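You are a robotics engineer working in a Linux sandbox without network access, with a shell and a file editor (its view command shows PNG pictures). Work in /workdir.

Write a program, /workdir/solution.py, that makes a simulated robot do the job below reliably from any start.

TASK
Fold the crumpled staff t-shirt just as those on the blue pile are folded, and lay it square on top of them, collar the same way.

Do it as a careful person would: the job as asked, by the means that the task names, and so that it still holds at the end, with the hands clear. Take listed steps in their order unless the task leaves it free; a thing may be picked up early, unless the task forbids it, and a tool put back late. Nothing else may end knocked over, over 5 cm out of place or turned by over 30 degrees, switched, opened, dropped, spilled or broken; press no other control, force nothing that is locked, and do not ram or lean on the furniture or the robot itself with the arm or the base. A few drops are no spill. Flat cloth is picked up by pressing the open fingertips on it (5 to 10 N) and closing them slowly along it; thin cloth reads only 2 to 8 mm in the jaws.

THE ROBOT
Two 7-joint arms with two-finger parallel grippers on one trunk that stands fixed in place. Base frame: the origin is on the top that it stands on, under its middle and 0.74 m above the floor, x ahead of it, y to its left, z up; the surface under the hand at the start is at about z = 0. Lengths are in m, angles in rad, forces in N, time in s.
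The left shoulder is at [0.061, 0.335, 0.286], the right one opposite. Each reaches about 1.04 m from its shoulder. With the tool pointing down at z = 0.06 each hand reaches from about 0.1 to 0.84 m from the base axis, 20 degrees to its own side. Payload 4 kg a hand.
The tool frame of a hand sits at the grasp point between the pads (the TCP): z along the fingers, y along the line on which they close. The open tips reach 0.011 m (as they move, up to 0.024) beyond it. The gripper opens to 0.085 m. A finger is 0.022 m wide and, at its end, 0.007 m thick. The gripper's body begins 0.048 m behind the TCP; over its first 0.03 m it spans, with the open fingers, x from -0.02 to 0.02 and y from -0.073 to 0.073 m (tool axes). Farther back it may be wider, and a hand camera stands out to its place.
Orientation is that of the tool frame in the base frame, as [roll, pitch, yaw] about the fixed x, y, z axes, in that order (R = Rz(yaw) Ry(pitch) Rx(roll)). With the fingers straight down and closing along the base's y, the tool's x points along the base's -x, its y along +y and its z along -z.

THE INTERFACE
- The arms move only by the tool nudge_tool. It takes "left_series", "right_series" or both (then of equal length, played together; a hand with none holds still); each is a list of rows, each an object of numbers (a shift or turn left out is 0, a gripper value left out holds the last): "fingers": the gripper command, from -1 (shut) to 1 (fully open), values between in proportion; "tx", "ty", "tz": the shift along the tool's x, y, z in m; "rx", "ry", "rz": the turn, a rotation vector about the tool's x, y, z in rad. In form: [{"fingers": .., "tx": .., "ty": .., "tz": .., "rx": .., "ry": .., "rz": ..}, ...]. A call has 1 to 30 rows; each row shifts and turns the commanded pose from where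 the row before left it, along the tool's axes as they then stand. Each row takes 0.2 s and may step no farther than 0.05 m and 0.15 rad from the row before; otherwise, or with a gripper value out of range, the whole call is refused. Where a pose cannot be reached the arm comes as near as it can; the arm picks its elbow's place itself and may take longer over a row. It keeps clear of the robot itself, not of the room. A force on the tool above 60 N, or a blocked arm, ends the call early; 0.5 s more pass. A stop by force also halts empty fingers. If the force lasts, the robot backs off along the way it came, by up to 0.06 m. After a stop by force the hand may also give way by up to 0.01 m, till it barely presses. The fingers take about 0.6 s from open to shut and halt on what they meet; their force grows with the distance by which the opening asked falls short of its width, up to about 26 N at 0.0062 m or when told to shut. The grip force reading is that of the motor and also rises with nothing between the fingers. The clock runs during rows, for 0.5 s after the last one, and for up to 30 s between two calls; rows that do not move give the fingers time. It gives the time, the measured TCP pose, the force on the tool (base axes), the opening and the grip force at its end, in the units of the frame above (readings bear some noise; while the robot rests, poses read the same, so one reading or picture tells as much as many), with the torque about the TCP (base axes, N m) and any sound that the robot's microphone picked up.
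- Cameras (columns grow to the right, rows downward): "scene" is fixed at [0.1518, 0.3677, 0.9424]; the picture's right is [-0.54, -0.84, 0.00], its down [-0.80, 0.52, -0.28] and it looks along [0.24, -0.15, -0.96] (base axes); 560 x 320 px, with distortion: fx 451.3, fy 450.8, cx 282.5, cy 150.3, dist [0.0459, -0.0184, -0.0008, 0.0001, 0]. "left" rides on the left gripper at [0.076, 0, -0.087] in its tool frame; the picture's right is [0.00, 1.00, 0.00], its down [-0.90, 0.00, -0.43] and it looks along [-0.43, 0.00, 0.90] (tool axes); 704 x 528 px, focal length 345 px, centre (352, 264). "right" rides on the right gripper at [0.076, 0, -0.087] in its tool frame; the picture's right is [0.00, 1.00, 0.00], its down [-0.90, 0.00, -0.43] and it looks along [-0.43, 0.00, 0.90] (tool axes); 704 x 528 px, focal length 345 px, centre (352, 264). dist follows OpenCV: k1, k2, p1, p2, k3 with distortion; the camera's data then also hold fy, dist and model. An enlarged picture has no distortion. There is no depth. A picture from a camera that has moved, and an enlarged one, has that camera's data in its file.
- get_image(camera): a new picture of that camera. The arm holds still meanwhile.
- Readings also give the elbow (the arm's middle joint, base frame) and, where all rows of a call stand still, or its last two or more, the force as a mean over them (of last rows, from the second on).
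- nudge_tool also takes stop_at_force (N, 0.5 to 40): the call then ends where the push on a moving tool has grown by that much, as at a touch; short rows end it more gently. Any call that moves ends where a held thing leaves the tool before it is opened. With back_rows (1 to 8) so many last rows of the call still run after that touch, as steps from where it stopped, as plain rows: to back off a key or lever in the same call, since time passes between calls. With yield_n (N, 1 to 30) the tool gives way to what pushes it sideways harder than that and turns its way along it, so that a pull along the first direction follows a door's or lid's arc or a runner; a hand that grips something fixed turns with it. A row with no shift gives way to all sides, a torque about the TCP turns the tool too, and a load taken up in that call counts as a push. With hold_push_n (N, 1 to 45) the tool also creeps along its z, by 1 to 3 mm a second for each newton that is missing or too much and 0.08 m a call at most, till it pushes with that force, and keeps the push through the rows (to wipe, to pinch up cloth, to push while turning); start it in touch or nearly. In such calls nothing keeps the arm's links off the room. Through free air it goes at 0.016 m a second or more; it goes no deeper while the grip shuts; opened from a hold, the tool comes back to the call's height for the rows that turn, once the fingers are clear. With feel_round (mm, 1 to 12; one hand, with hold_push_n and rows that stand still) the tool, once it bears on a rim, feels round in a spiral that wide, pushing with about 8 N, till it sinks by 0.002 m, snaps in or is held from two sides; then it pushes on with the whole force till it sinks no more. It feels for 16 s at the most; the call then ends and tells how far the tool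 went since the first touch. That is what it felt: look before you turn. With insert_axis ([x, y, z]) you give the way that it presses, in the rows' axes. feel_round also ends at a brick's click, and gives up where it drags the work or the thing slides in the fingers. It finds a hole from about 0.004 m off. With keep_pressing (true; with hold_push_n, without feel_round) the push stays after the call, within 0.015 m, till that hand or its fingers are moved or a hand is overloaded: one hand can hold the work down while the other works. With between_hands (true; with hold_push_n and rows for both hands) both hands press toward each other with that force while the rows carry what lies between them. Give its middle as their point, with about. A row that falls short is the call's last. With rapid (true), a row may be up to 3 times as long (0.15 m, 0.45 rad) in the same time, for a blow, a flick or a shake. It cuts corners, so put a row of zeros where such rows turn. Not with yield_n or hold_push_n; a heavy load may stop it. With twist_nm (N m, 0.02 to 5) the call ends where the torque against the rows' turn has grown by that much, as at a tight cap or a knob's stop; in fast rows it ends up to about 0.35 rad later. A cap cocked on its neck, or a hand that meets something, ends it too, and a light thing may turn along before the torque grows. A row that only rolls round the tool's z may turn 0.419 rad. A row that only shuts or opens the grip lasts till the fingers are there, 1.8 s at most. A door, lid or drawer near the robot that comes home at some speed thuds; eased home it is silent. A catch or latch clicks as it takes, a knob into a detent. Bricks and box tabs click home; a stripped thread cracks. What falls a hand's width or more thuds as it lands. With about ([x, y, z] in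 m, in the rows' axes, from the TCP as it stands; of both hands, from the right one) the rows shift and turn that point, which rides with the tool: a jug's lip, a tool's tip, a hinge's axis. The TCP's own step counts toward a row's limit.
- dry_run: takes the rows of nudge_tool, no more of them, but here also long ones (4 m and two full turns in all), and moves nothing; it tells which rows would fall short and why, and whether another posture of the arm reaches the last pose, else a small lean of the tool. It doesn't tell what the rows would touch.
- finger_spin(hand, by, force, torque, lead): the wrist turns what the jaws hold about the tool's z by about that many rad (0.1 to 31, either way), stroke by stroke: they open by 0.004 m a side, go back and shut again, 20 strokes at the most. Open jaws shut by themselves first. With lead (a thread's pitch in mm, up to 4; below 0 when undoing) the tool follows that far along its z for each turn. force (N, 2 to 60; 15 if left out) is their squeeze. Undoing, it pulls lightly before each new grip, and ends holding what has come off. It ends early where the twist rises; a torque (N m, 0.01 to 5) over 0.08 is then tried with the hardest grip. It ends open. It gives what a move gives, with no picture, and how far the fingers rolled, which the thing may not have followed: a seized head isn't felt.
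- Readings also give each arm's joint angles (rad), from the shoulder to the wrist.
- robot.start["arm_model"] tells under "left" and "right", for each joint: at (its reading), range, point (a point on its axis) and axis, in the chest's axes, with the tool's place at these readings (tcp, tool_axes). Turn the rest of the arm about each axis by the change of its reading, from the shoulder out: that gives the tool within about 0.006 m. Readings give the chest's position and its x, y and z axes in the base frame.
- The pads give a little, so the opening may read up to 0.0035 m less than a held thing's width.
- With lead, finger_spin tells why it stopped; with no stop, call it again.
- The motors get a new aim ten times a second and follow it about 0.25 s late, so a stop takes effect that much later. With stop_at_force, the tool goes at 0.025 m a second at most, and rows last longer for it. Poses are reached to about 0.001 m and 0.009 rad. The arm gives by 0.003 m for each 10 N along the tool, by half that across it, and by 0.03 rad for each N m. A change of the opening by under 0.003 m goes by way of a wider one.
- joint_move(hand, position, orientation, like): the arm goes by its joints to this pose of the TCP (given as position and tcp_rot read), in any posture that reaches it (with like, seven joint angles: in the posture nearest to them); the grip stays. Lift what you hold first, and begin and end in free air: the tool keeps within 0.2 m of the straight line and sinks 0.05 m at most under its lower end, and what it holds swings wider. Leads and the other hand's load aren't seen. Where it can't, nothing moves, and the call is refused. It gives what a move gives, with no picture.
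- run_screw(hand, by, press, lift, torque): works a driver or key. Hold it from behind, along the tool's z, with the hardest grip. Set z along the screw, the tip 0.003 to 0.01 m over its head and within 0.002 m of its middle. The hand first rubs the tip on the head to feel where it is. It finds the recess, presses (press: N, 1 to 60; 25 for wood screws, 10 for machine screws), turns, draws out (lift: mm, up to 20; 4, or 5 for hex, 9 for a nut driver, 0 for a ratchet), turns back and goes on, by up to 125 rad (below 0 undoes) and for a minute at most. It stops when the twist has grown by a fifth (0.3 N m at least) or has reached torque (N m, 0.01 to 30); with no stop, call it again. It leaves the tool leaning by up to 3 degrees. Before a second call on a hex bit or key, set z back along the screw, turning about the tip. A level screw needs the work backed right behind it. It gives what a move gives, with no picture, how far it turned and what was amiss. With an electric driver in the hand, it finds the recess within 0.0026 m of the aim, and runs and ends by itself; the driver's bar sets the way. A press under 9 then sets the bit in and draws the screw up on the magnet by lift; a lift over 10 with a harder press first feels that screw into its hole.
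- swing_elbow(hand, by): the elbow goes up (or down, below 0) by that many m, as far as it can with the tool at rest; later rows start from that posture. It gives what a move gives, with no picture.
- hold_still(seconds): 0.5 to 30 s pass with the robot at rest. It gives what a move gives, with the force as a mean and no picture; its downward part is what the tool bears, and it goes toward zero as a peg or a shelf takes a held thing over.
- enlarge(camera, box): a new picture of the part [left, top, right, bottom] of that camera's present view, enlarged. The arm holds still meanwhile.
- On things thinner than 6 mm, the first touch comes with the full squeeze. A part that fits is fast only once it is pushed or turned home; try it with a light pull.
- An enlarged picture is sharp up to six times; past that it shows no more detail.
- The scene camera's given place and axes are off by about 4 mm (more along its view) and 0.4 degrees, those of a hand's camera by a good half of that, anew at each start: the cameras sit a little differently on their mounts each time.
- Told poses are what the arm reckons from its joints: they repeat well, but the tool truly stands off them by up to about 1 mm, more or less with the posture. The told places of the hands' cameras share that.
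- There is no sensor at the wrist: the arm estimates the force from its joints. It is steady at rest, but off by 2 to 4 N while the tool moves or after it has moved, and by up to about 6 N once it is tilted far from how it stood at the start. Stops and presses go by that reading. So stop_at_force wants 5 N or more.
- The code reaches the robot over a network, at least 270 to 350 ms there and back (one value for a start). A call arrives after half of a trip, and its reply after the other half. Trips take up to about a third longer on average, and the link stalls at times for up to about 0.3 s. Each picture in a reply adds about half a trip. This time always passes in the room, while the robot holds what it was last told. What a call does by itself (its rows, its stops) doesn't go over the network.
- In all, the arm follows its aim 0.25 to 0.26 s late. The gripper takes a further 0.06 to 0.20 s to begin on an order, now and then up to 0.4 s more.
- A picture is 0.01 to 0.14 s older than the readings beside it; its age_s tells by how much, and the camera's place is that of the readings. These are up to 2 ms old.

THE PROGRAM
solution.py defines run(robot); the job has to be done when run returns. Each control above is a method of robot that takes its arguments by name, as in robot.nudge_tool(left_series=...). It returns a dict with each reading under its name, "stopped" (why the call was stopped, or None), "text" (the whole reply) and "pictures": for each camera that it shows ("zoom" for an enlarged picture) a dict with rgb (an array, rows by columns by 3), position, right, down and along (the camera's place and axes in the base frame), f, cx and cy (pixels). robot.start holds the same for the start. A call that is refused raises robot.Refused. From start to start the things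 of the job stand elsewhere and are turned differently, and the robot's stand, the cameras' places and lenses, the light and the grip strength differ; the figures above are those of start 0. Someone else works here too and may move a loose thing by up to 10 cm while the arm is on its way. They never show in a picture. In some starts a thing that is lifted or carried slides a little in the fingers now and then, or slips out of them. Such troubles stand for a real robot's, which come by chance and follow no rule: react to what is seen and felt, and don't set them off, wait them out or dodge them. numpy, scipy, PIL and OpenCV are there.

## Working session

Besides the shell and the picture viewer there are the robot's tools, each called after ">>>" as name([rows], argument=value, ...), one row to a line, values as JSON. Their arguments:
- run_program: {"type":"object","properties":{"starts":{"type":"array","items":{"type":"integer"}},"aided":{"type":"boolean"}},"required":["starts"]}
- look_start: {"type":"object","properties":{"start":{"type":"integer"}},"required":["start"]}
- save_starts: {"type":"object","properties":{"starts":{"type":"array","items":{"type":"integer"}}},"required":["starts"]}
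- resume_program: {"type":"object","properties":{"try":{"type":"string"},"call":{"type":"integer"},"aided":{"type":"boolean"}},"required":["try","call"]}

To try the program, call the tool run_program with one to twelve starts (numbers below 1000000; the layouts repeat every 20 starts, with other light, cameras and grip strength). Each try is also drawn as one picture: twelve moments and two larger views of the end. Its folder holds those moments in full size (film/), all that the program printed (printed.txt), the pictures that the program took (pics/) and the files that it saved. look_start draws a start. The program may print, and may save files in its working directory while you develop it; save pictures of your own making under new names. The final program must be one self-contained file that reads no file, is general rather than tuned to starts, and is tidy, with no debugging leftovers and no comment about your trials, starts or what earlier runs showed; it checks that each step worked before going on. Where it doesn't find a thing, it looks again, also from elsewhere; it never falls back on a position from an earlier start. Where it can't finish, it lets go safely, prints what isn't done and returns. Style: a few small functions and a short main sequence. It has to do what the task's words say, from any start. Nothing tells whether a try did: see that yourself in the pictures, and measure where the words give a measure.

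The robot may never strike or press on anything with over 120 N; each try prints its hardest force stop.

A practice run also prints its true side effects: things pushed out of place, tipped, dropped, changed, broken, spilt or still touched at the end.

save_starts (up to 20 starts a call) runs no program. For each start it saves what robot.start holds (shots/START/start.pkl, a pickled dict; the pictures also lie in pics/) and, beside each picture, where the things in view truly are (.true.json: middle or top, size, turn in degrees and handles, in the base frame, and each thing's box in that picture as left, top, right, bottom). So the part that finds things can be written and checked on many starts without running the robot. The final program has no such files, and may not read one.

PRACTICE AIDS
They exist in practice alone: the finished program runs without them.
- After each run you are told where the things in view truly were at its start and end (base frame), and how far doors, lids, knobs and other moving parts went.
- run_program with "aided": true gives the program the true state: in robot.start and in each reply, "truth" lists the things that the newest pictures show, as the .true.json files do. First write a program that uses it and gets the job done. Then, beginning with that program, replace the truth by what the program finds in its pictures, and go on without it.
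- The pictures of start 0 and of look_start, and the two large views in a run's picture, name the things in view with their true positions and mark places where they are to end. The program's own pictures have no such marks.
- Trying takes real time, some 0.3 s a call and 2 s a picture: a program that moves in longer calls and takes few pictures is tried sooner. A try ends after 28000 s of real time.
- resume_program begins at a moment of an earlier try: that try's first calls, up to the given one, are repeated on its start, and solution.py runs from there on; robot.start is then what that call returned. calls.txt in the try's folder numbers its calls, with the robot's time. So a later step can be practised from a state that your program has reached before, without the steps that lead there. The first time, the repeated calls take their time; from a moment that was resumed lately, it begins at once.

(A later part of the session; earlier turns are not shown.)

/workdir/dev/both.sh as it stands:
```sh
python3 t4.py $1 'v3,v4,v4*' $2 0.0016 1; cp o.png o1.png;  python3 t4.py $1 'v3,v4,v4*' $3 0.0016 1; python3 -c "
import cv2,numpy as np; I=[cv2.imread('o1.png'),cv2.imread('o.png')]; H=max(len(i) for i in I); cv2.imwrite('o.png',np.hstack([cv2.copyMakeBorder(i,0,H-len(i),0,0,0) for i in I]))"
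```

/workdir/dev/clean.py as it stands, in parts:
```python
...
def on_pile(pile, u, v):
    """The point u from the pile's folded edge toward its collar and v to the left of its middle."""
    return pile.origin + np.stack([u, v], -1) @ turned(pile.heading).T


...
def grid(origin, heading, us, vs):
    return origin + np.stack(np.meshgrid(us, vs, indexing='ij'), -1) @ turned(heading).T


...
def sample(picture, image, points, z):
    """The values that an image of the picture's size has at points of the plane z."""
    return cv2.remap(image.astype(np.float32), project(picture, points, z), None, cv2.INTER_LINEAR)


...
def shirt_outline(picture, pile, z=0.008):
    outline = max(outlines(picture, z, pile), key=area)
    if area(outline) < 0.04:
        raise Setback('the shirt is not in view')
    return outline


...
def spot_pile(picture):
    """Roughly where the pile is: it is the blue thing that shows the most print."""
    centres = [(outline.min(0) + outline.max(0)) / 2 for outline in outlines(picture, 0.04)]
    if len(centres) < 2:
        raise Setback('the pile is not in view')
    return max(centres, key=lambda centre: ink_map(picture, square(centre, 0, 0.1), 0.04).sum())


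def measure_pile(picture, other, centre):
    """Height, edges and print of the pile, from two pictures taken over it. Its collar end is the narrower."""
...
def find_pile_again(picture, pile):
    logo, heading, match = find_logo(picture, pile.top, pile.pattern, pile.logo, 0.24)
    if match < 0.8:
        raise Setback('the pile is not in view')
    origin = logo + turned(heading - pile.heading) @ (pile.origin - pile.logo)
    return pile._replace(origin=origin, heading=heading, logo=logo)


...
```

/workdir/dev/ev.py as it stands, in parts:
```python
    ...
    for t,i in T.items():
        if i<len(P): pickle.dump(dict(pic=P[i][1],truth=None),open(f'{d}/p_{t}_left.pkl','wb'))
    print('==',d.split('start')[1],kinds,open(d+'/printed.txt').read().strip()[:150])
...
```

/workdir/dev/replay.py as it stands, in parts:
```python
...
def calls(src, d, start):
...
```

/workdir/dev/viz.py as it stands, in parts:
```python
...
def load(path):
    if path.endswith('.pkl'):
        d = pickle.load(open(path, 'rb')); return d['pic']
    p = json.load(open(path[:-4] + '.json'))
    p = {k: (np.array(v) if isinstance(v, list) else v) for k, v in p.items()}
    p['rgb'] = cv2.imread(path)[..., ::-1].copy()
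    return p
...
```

```bash
cd /workdir/dev; python3 ev.py 047; sh both.sh 047 143,144,145,146,147,148 149,150,151,152,153,154
```

```text
== 143 tppththtthpthpp 
    [  12.  -132.4   -7.    14.6    1.6]
    [   4.2 -132.2   -8.    14.4    0.6]
== 144 tppththtthpthppp 
    [  15.  -143.8    1.8    9.8    5.4]
    [   3.3 -142.9    8.     9.4    4.1]
    [   3.5 -143.1    7.5    9.5    1.6]
== 145 tppththttthpthpppppp 
    [  25.  -146.3   10.6   25.6    7.2]
    [  19.  -144.     9.4   25.3    4.6]
    [  16.  -144.2    9.5   24.     0.9]
    [  15.  -143.9    9.6   22.8    0.6]
    [  15.  -145.1   10.4   22.7    0.4]
    [  15.  -146.2    9.7   21.9    0.3]
== 146 tppththtthpthpp 
    [  18.  -151.7    4.    18.8    4. ]
    [  10.  -149.4    5.5   15.8    0.4]
== 147 tppththtthpthppp 
    [  14.  -138.7   -6.1   21.8    6.3]
    [   6.9 -135.8   -6.3   20.5    2.3]
    [   7.  -135.9   -6.7   18.2    1.4]
== 148 tppththtthpthpp 
    [  14.  -134.    -6.     9.3    4.2]
    [   7.3 -134.2   -5.9    9.4    1. ]
== 149 tppththtthpthpp 
    [  -2.6 -129.     8.7   17.4    2.3]
    [  -2.8 -129.8   10.6   16.4    1.7]
== 150 tppththtthpthpp 
    [   2.8 -138.8    6.5   10.6    3.6]
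    [   2.7 -137.9    5.9   10.4    2. ]
== 151 tppththtthpthpp 
    [   4.3 -131.1   -5.7   14.9    2.8]
    [   4.3 -130.9   -5.8   15.3    1.1]
== 152 tppththtthpthpp 
    [   3.9 -139.7    7.1   13.2    2.1]
    [   4.2 -137.9    5.2   11.     0.6]
== 153 tppththtthpthpppppp 
    [  17.  -142.4   -0.2    7.2    3.6]
    [ 1.300e+01 -1.407e+02 -1.000e-01  6.200e+00  6.000e-01]
    [  13.  -140.9   -0.6    6.5    0.6]
    [  12.  -140.7   -0.     7.3    0.4]
    [  11.  -141.6   -0.6    7.2    0.3]
    [  10.  -140.6   -0.2    7.1    0.2]
== 154 tppththtthpthpppp 
    [  24.  -130.3  -10.    15.7    8.2]
    [  15.  -131.5   -9.3   16.1    2.6]
    [  13.  -131.1   -9.1   16.7    1.2]
    [   5.9 -131.5   -9.5   16.2    0.5]
```

View /workdir/dev/o.png

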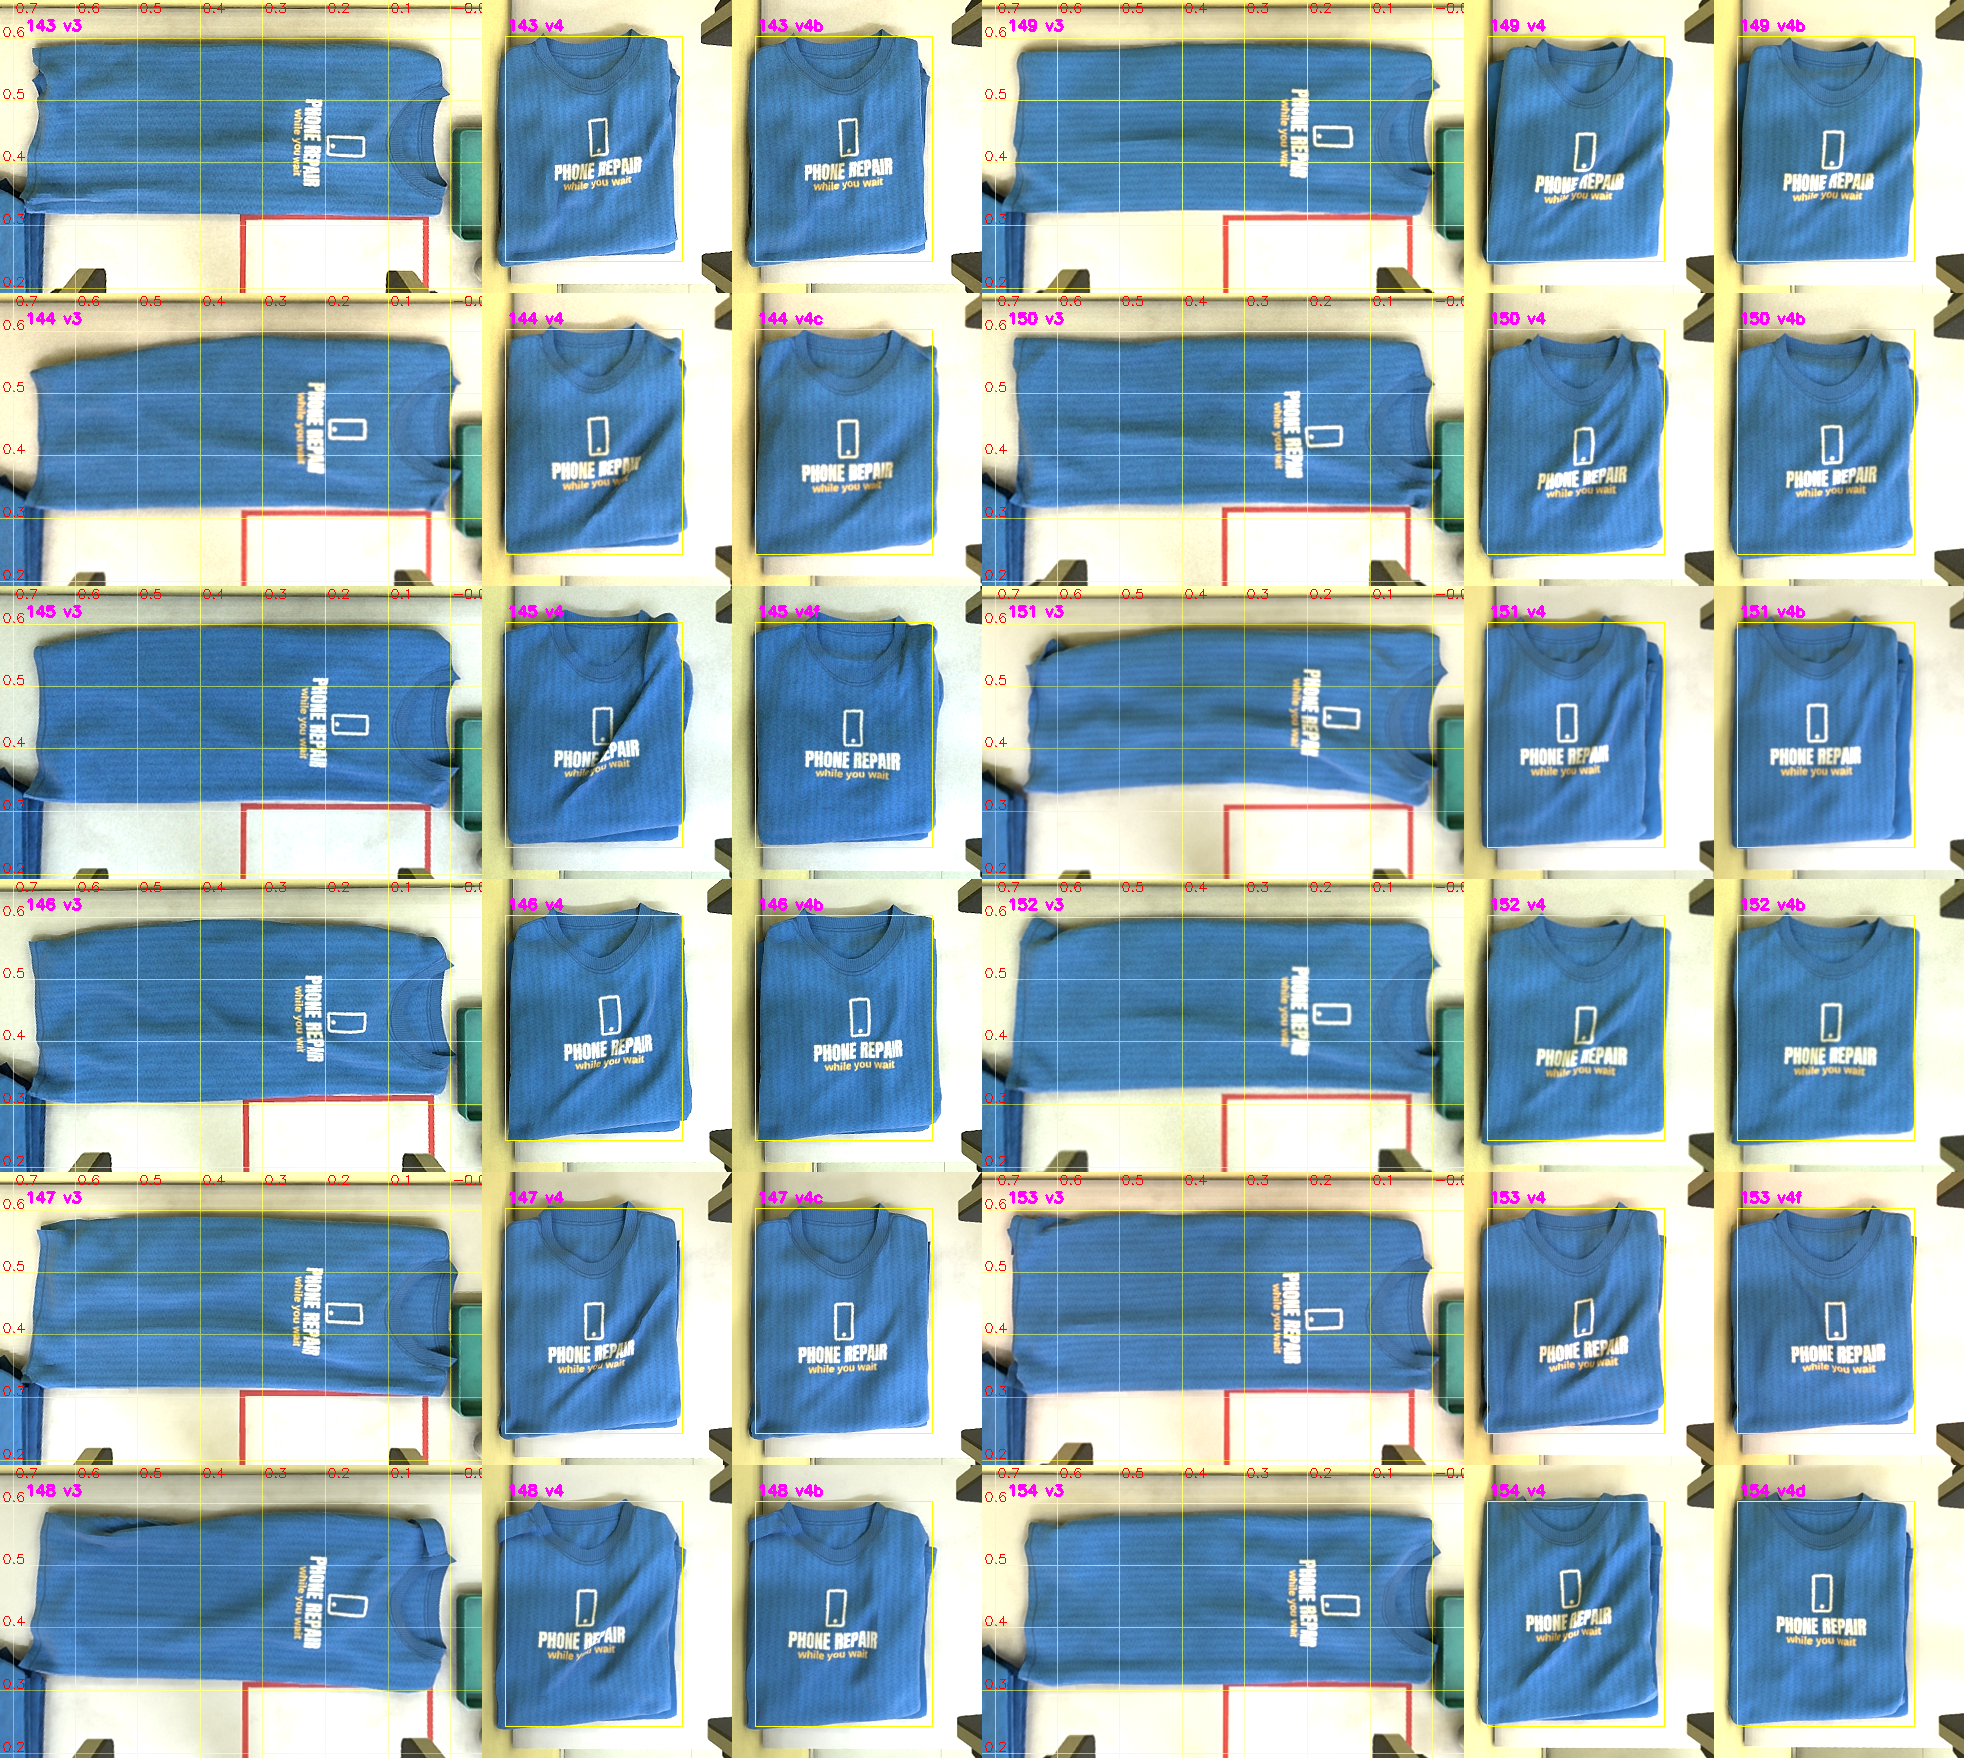

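```bash
cd /workdir/dev; cat > t22.py <<'E'
import sys,glob,pickle,numpy as np,cv2
from clean import *
ims=[]
for s in sys.argv[2].split(','):
    d=f'/workdir/runs/{sys.argv[1]}_start{s}'; g=lambda t:pickle.load(open(f'{d}/p_{t}_left.pkl','rb'))['pic']
    pile=find_pile_again(g('vp'),measure_pile(g('vsc'),g('vsb'),spot_pile(g('vs'))))
    last=sorted(glob.glob(d+'/p_v4*_left.pkl'),key=lambda n:n.split('/p_')[1].split('_')[0])[-1]; p=pickle.load(open(last,'rb'))['pic']
    r=0.0007; us=np.arange(0.41,-0.04,-r); vs=np.arange(0.19,-0.19,-r)
    im=sample(p,p['rgb'],grid(pile.origin,pile.heading,us,vs),pile.top+0.016)[...,::-1]
    b=im[...,0][im[...,0]>im[...,2]*1.5]; im=np.clip(im*200/np.median(b),0,255).astype(np.uint8).copy()
    px=lambda u,v:(int((0.19-v)/r),int((0.41-u)/r))
    cv2.rectangle(im,px(pile.length,pile.width/2),px(0,-pile.width/2),(0,255,255),1)
    for m in(.025,-.025): cv2.rectangle(im,px(pile.length+m,pile.width/2+m),px(-m,-pile.width/2-m),(0,0,255),1)
    cv2.putText(im,s,(10,20),0,.7,(255,0,255),2); ims.append(im)
while len(ims)%3: ims.append(ims[0]*0)
cv2.imwrite('o.png',np.vstack([np.hstack(ims[i:i+3]) for i in range(0,len(ims),3)]))
E
python3 t22.py 047 151,148,145,149,154,147
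```

```text
(no output)
```

View /workdir/dev/o.png

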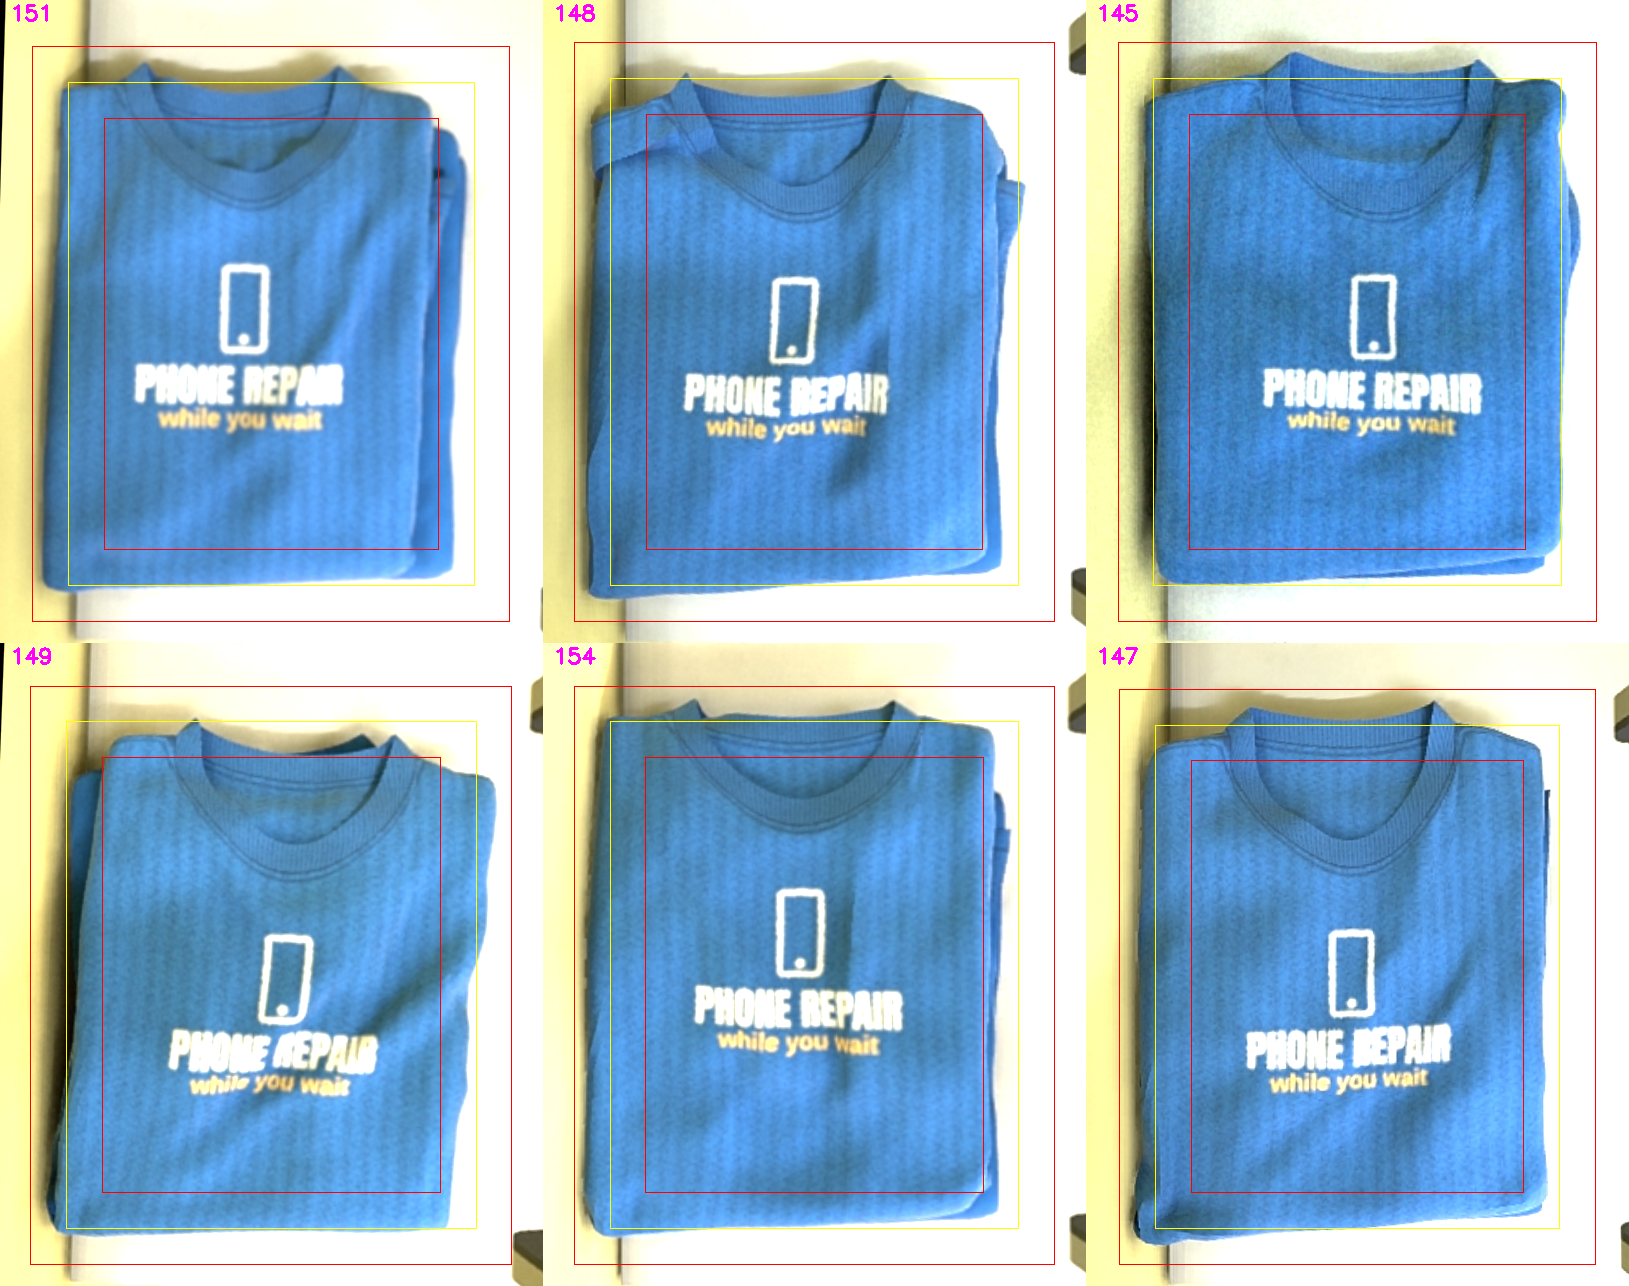

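View /workdir/runs/047_start151/film.png

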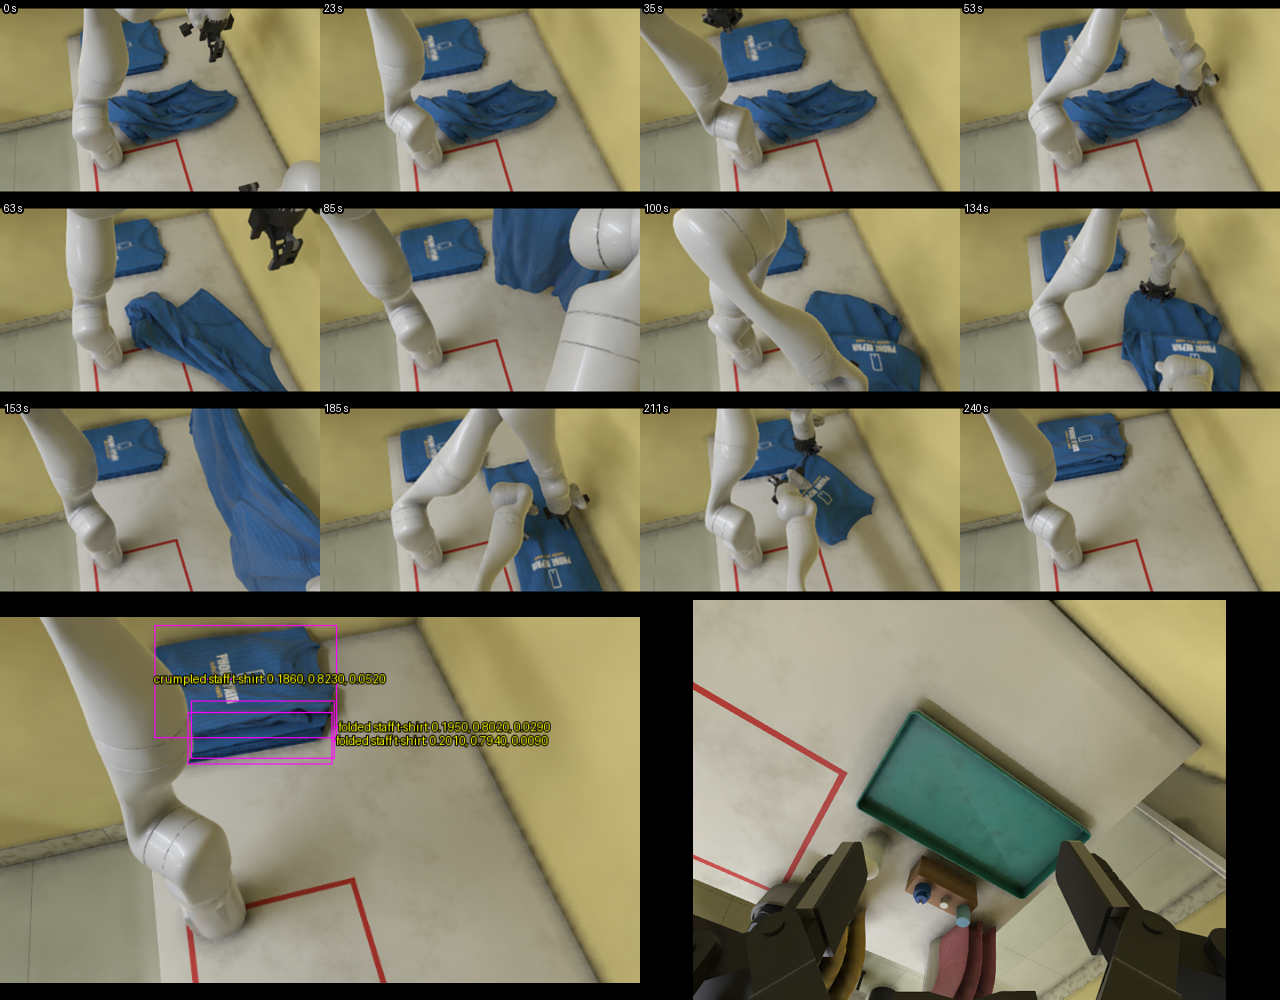

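```bash
cd /workdir/dev; cat > t23.py <<'E'
import sys,pickle,glob,re,numpy as np
from clean import *
Y=dict(zip([117,118,119,121,122,123,124,125,126,127,128,129,130,131,132,134,135,136,137,138,139,141,142,143,144,145,146,147,148,149,150,151,152,153,154],
[.799,.802,.796,.816,.791,.818,.805,.815,.791,.806,.812,.782,.81,.807,.807,.786,.8,.799,.818,.801,.797,.812,.796,.813,.795,.794,.793,.811,.815,.8,.799,.823,.801,.803,.816]))
R=[]
for d in sorted(glob.glob('/workdir/runs/039_start*')+glob.glob('/workdir/runs/04[27]_start*')):
    s=int(d.split('start')[1])
    if s not in Y: continue
    g=lambda t:pickle.load(open(glob.glob(f'{d}/p_{t}_*.pkl')[0],'rb'))['pic']
    pile=measure_pile(g('vsc'),g('vsb'),spot_pile(g('vs')))
    p3=g('v3'); x,y=shirt_outline(p3,pile,0.012).T; y0=y.min()
    near=np.array([x[abs(y-y0-a)<.015].min() for a in (.08,.2,.362,.5,.6)]); far=np.array([x[abs(y-y0-a)<.015].max() for a in (.08,.2,.362,.5,.6)])
    pile=find_pile_again(g('vp'),pile); c=on_pile(pile,0.018,pile.width/2)[1]
    C=[l.split() for l in open(d+'/calls.txt') if l[0].isdigit()]; t=[float(w[1]) for w in C]; names=[w[-1] for w in C]
    k=[i for i,n in enumerate(names) if n=='get_image']; gaps=np.diff(k); j=k[int(np.argmax([g_ if 40<a<75 else 0 for g_,a in zip(gaps,k)]))]
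    dt=np.round(np.diff(t[j:j+22]),1)
    R.append([Y[s],*(far-near),near[2]-(near[0]+near[4])/2,c,pile.heading])
    print(s,Y[s],'w',np.round((far-near)*1000).astype(int),'bow %.0f'%(1000*R[-1][6]),'edge %.4f'%c,dt.tolist() if s>142 else '')
R=np.array(R); print(np.round(np.corrcoef(R.T)[0],2)); print(R.mean(0),R.std(0))
for cols in ([3],[3,7],[2,3,4,7],[3,6,7]):
    A=np.c_[R[:,cols]-R[:,cols].mean(0),np.ones(len(R))]; w=np.linalg.lstsq(A,R[:,0],rcond=None)[0]; print(cols,np.round(w,3),np.std(R[:,0]-A@w).round(4))
E
python3 t23.py
```

```text
117 0.799 w [264 264 265 267 264] bow 5 edge 0.9392 
118 0.802 w [253 260 270 273 267] bow 6 edge 0.9306 
119 0.796 w [269 269 269 268 265] bow 7 edge 0.9376 
121 0.816 w [257 267 279 279 273] bow 0 edge 0.9393 
122 0.791 w [269 272 279 267 258] bow 2 edge 0.9400 
123 0.818 w [273 269 261 247 274] bow 3 edge 0.9348 
124 0.805 w [254 251 259 259 248] bow 5 edge 0.9362 
125 0.815 w [280 268 267 266 259] bow 3 edge 0.9353 
126 0.791 w [278 287 285 269 274] bow 4 edge 0.9340 
127 0.806 w [252 254 256 266 286] bow 9 edge 0.9338 
128 0.812 w [250 257 259 256 249] bow 3 edge 0.9387 
129 0.782 w [260 265 284 282 275] bow 5 edge 0.9360 
130 0.81 w [276 273 270 261 278] bow 2 edge 0.9376 
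131 0.807 w [268 269 272 268 260] bow 2 edge 0.9392 
132 0.807 w [264 267 274 259 257] bow 1 edge 0.9401 
134 0.786 w [254 266 268 267 253] bow 4 edge 0.9365 
135 0.8 w [267 261 267 267 261] bow 5 edge 0.9387 
136 0.799 w [265 265 275 277 269] bow 4 edge 0.9348 
137 0.818 w [263 268 277 271 271] bow 5 edge 0.9364 
138 0.801 w [275 269 252 260 263] bow 6 edge 0.9363 
139 0.797 w [255 266 276 272 255] bow 3 edge 0.9373 
141 0.812 w [250 262 266 265 248] bow 1 edge 0.9365 
142 0.796 w [268 271 279 280 286] bow 3 edge 0.9358 
143 0.813 w [268 270 271 270 270] bow 1 edge 0.9399 [1.8, 1.5, 1.5, 3.0, 6.4, 3.9, 1.7, 1.6, 1.6, 1.7, 1.6, 1.6, 1.7, 1.6, 3.3, 3.1, 2.6, 3.0, 2.6, 0.4, 4.5]
144 0.795 w [264 267 271 255 241] bow 4 edge 0.9346 [1.8, 1.4, 1.9, 6.4, 3.9, 1.7, 1.6, 1.6, 1.8, 1.7, 1.6, 1.7, 1.6, 1.7, 3.2, 3.1, 1.6, 2.9, 2.8, 0.3, 4.4]
145 0.794 w [276 272 277 274 265] bow 2 edge 0.9404 [2.7, 1.4, 1.5, 1.6, 6.5, 4.6, 1.7, 1.6, 1.7, 1.6, 1.7, 1.7, 1.6, 1.6, 1.7, 3.2, 3.6, 2.0, 2.9, 2.7, 0.3]
146 0.793 w [257 269 288 282 272] bow -3 edge 0.9355 [1.9, 1.5, 1.4, 1.5, 1.4, 2.4, 2.3, 2.0, 1.9, 1.8, 1.4, 1.5, 1.4, 2.5, 6.4, 3.4, 4.8, 3.5, 3.9, 3.7, 3.3]
147 0.811 w [270 269 271 269 268] bow 7 edge 0.9387 [1.8, 1.5, 1.4, 1.6, 6.9, 4.0, 1.6, 1.6, 1.6, 1.6, 1.6, 1.7, 1.6, 1.6, 1.6, 3.2, 3.1, 1.6, 2.9, 2.6, 0.3]
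148 0.815 w [276 274 260 253 255] bow 7 edge 0.9422 [2.5, 1.4, 1.4, 2.4, 6.4, 4.6, 1.6, 1.6, 1.6, 1.6, 1.6, 1.6, 1.7, 1.7, 1.6, 3.3, 3.0, 1.9, 3.5, 2.7, 0.3]
149 0.8 w [265 264 263 259 257] bow 5 edge 0.9381 [2.6, 1.4, 1.4, 1.8, 6.7, 4.0, 2.3, 1.6, 1.6, 1.6, 1.6, 1.7, 1.6, 1.6, 1.6, 3.2, 3.1, 1.4, 2.8, 3.4, 0.3]
150 0.799 w [261 262 262 257 268] bow 5 edge 0.9402 [2.6, 1.4, 1.8, 6.6, 5.1, 1.6, 1.7, 1.6, 1.6, 1.6, 1.6, 1.6, 1.6, 3.3, 3.1, 1.4, 2.9, 2.7, 0.4, 4.4, 0.3]
151 0.823 w [271 250 243 241 235] bow 23 edge 0.9337 [2.1, 1.4, 1.5, 1.9, 6.5, 3.9, 2.0, 1.6, 1.7, 1.6, 4.1, 3.0, 2.4, 2.8, 2.7, 0.4, 4.5, 0.3, 1.7, 3.3, 3.1]
152 0.801 w [266 262 266 269 265] bow 6 edge 0.9383 [2.0, 1.4, 1.5, 1.7, 6.4, 4.0, 1.7, 1.6, 1.7, 1.7, 1.6, 1.7, 1.7, 1.6, 3.5, 3.8, 2.2, 2.8, 3.4, 0.3, 4.6]
153 0.803 w [274 274 279 280 279] bow 3 edge 0.9400 [1.9, 1.5, 1.4, 1.9, 6.6, 3.9, 1.6, 1.6, 1.7, 1.6, 1.7, 1.6, 1.7, 1.6, 1.6, 3.3, 3.1, 1.6, 2.9, 2.6, 0.4]
154 0.816 w [266 265 270 268 262] bow -0 edge 0.9407 [1.9, 1.4, 1.3, 1.8, 6.4, 3.8, 1.6, 1.6, 1.6, 1.6, 1.6, 1.6, 1.6, 1.6, 1.6, 3.4, 3.0, 1.6, 2.8, 2.6, 0.4]
[ 1.    0.11 -0.24 -0.47 -0.46 -0.16  0.22  0.11 -0.3 ]
[0.80368571 0.26501572 0.26624232 0.26942325 0.26638364 0.26371245
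 0.00411413 0.93734201 1.2       ] [0.00978562 0.00827274 0.00686613 0.00941164 0.00937448 0.01135176
 0.0041124  0.00249767 0.66761837]
[3] [-0.492  0.804] 0.0086
[3, 7] [-0.507  0.602  0.804] 0.0085
[2, 3, 4, 7] [-0.018 -0.332 -0.208  0.57   0.804] 0.0084
[3, 6, 7] [-0.581 -0.264  0.486  0.804] 0.0085
```

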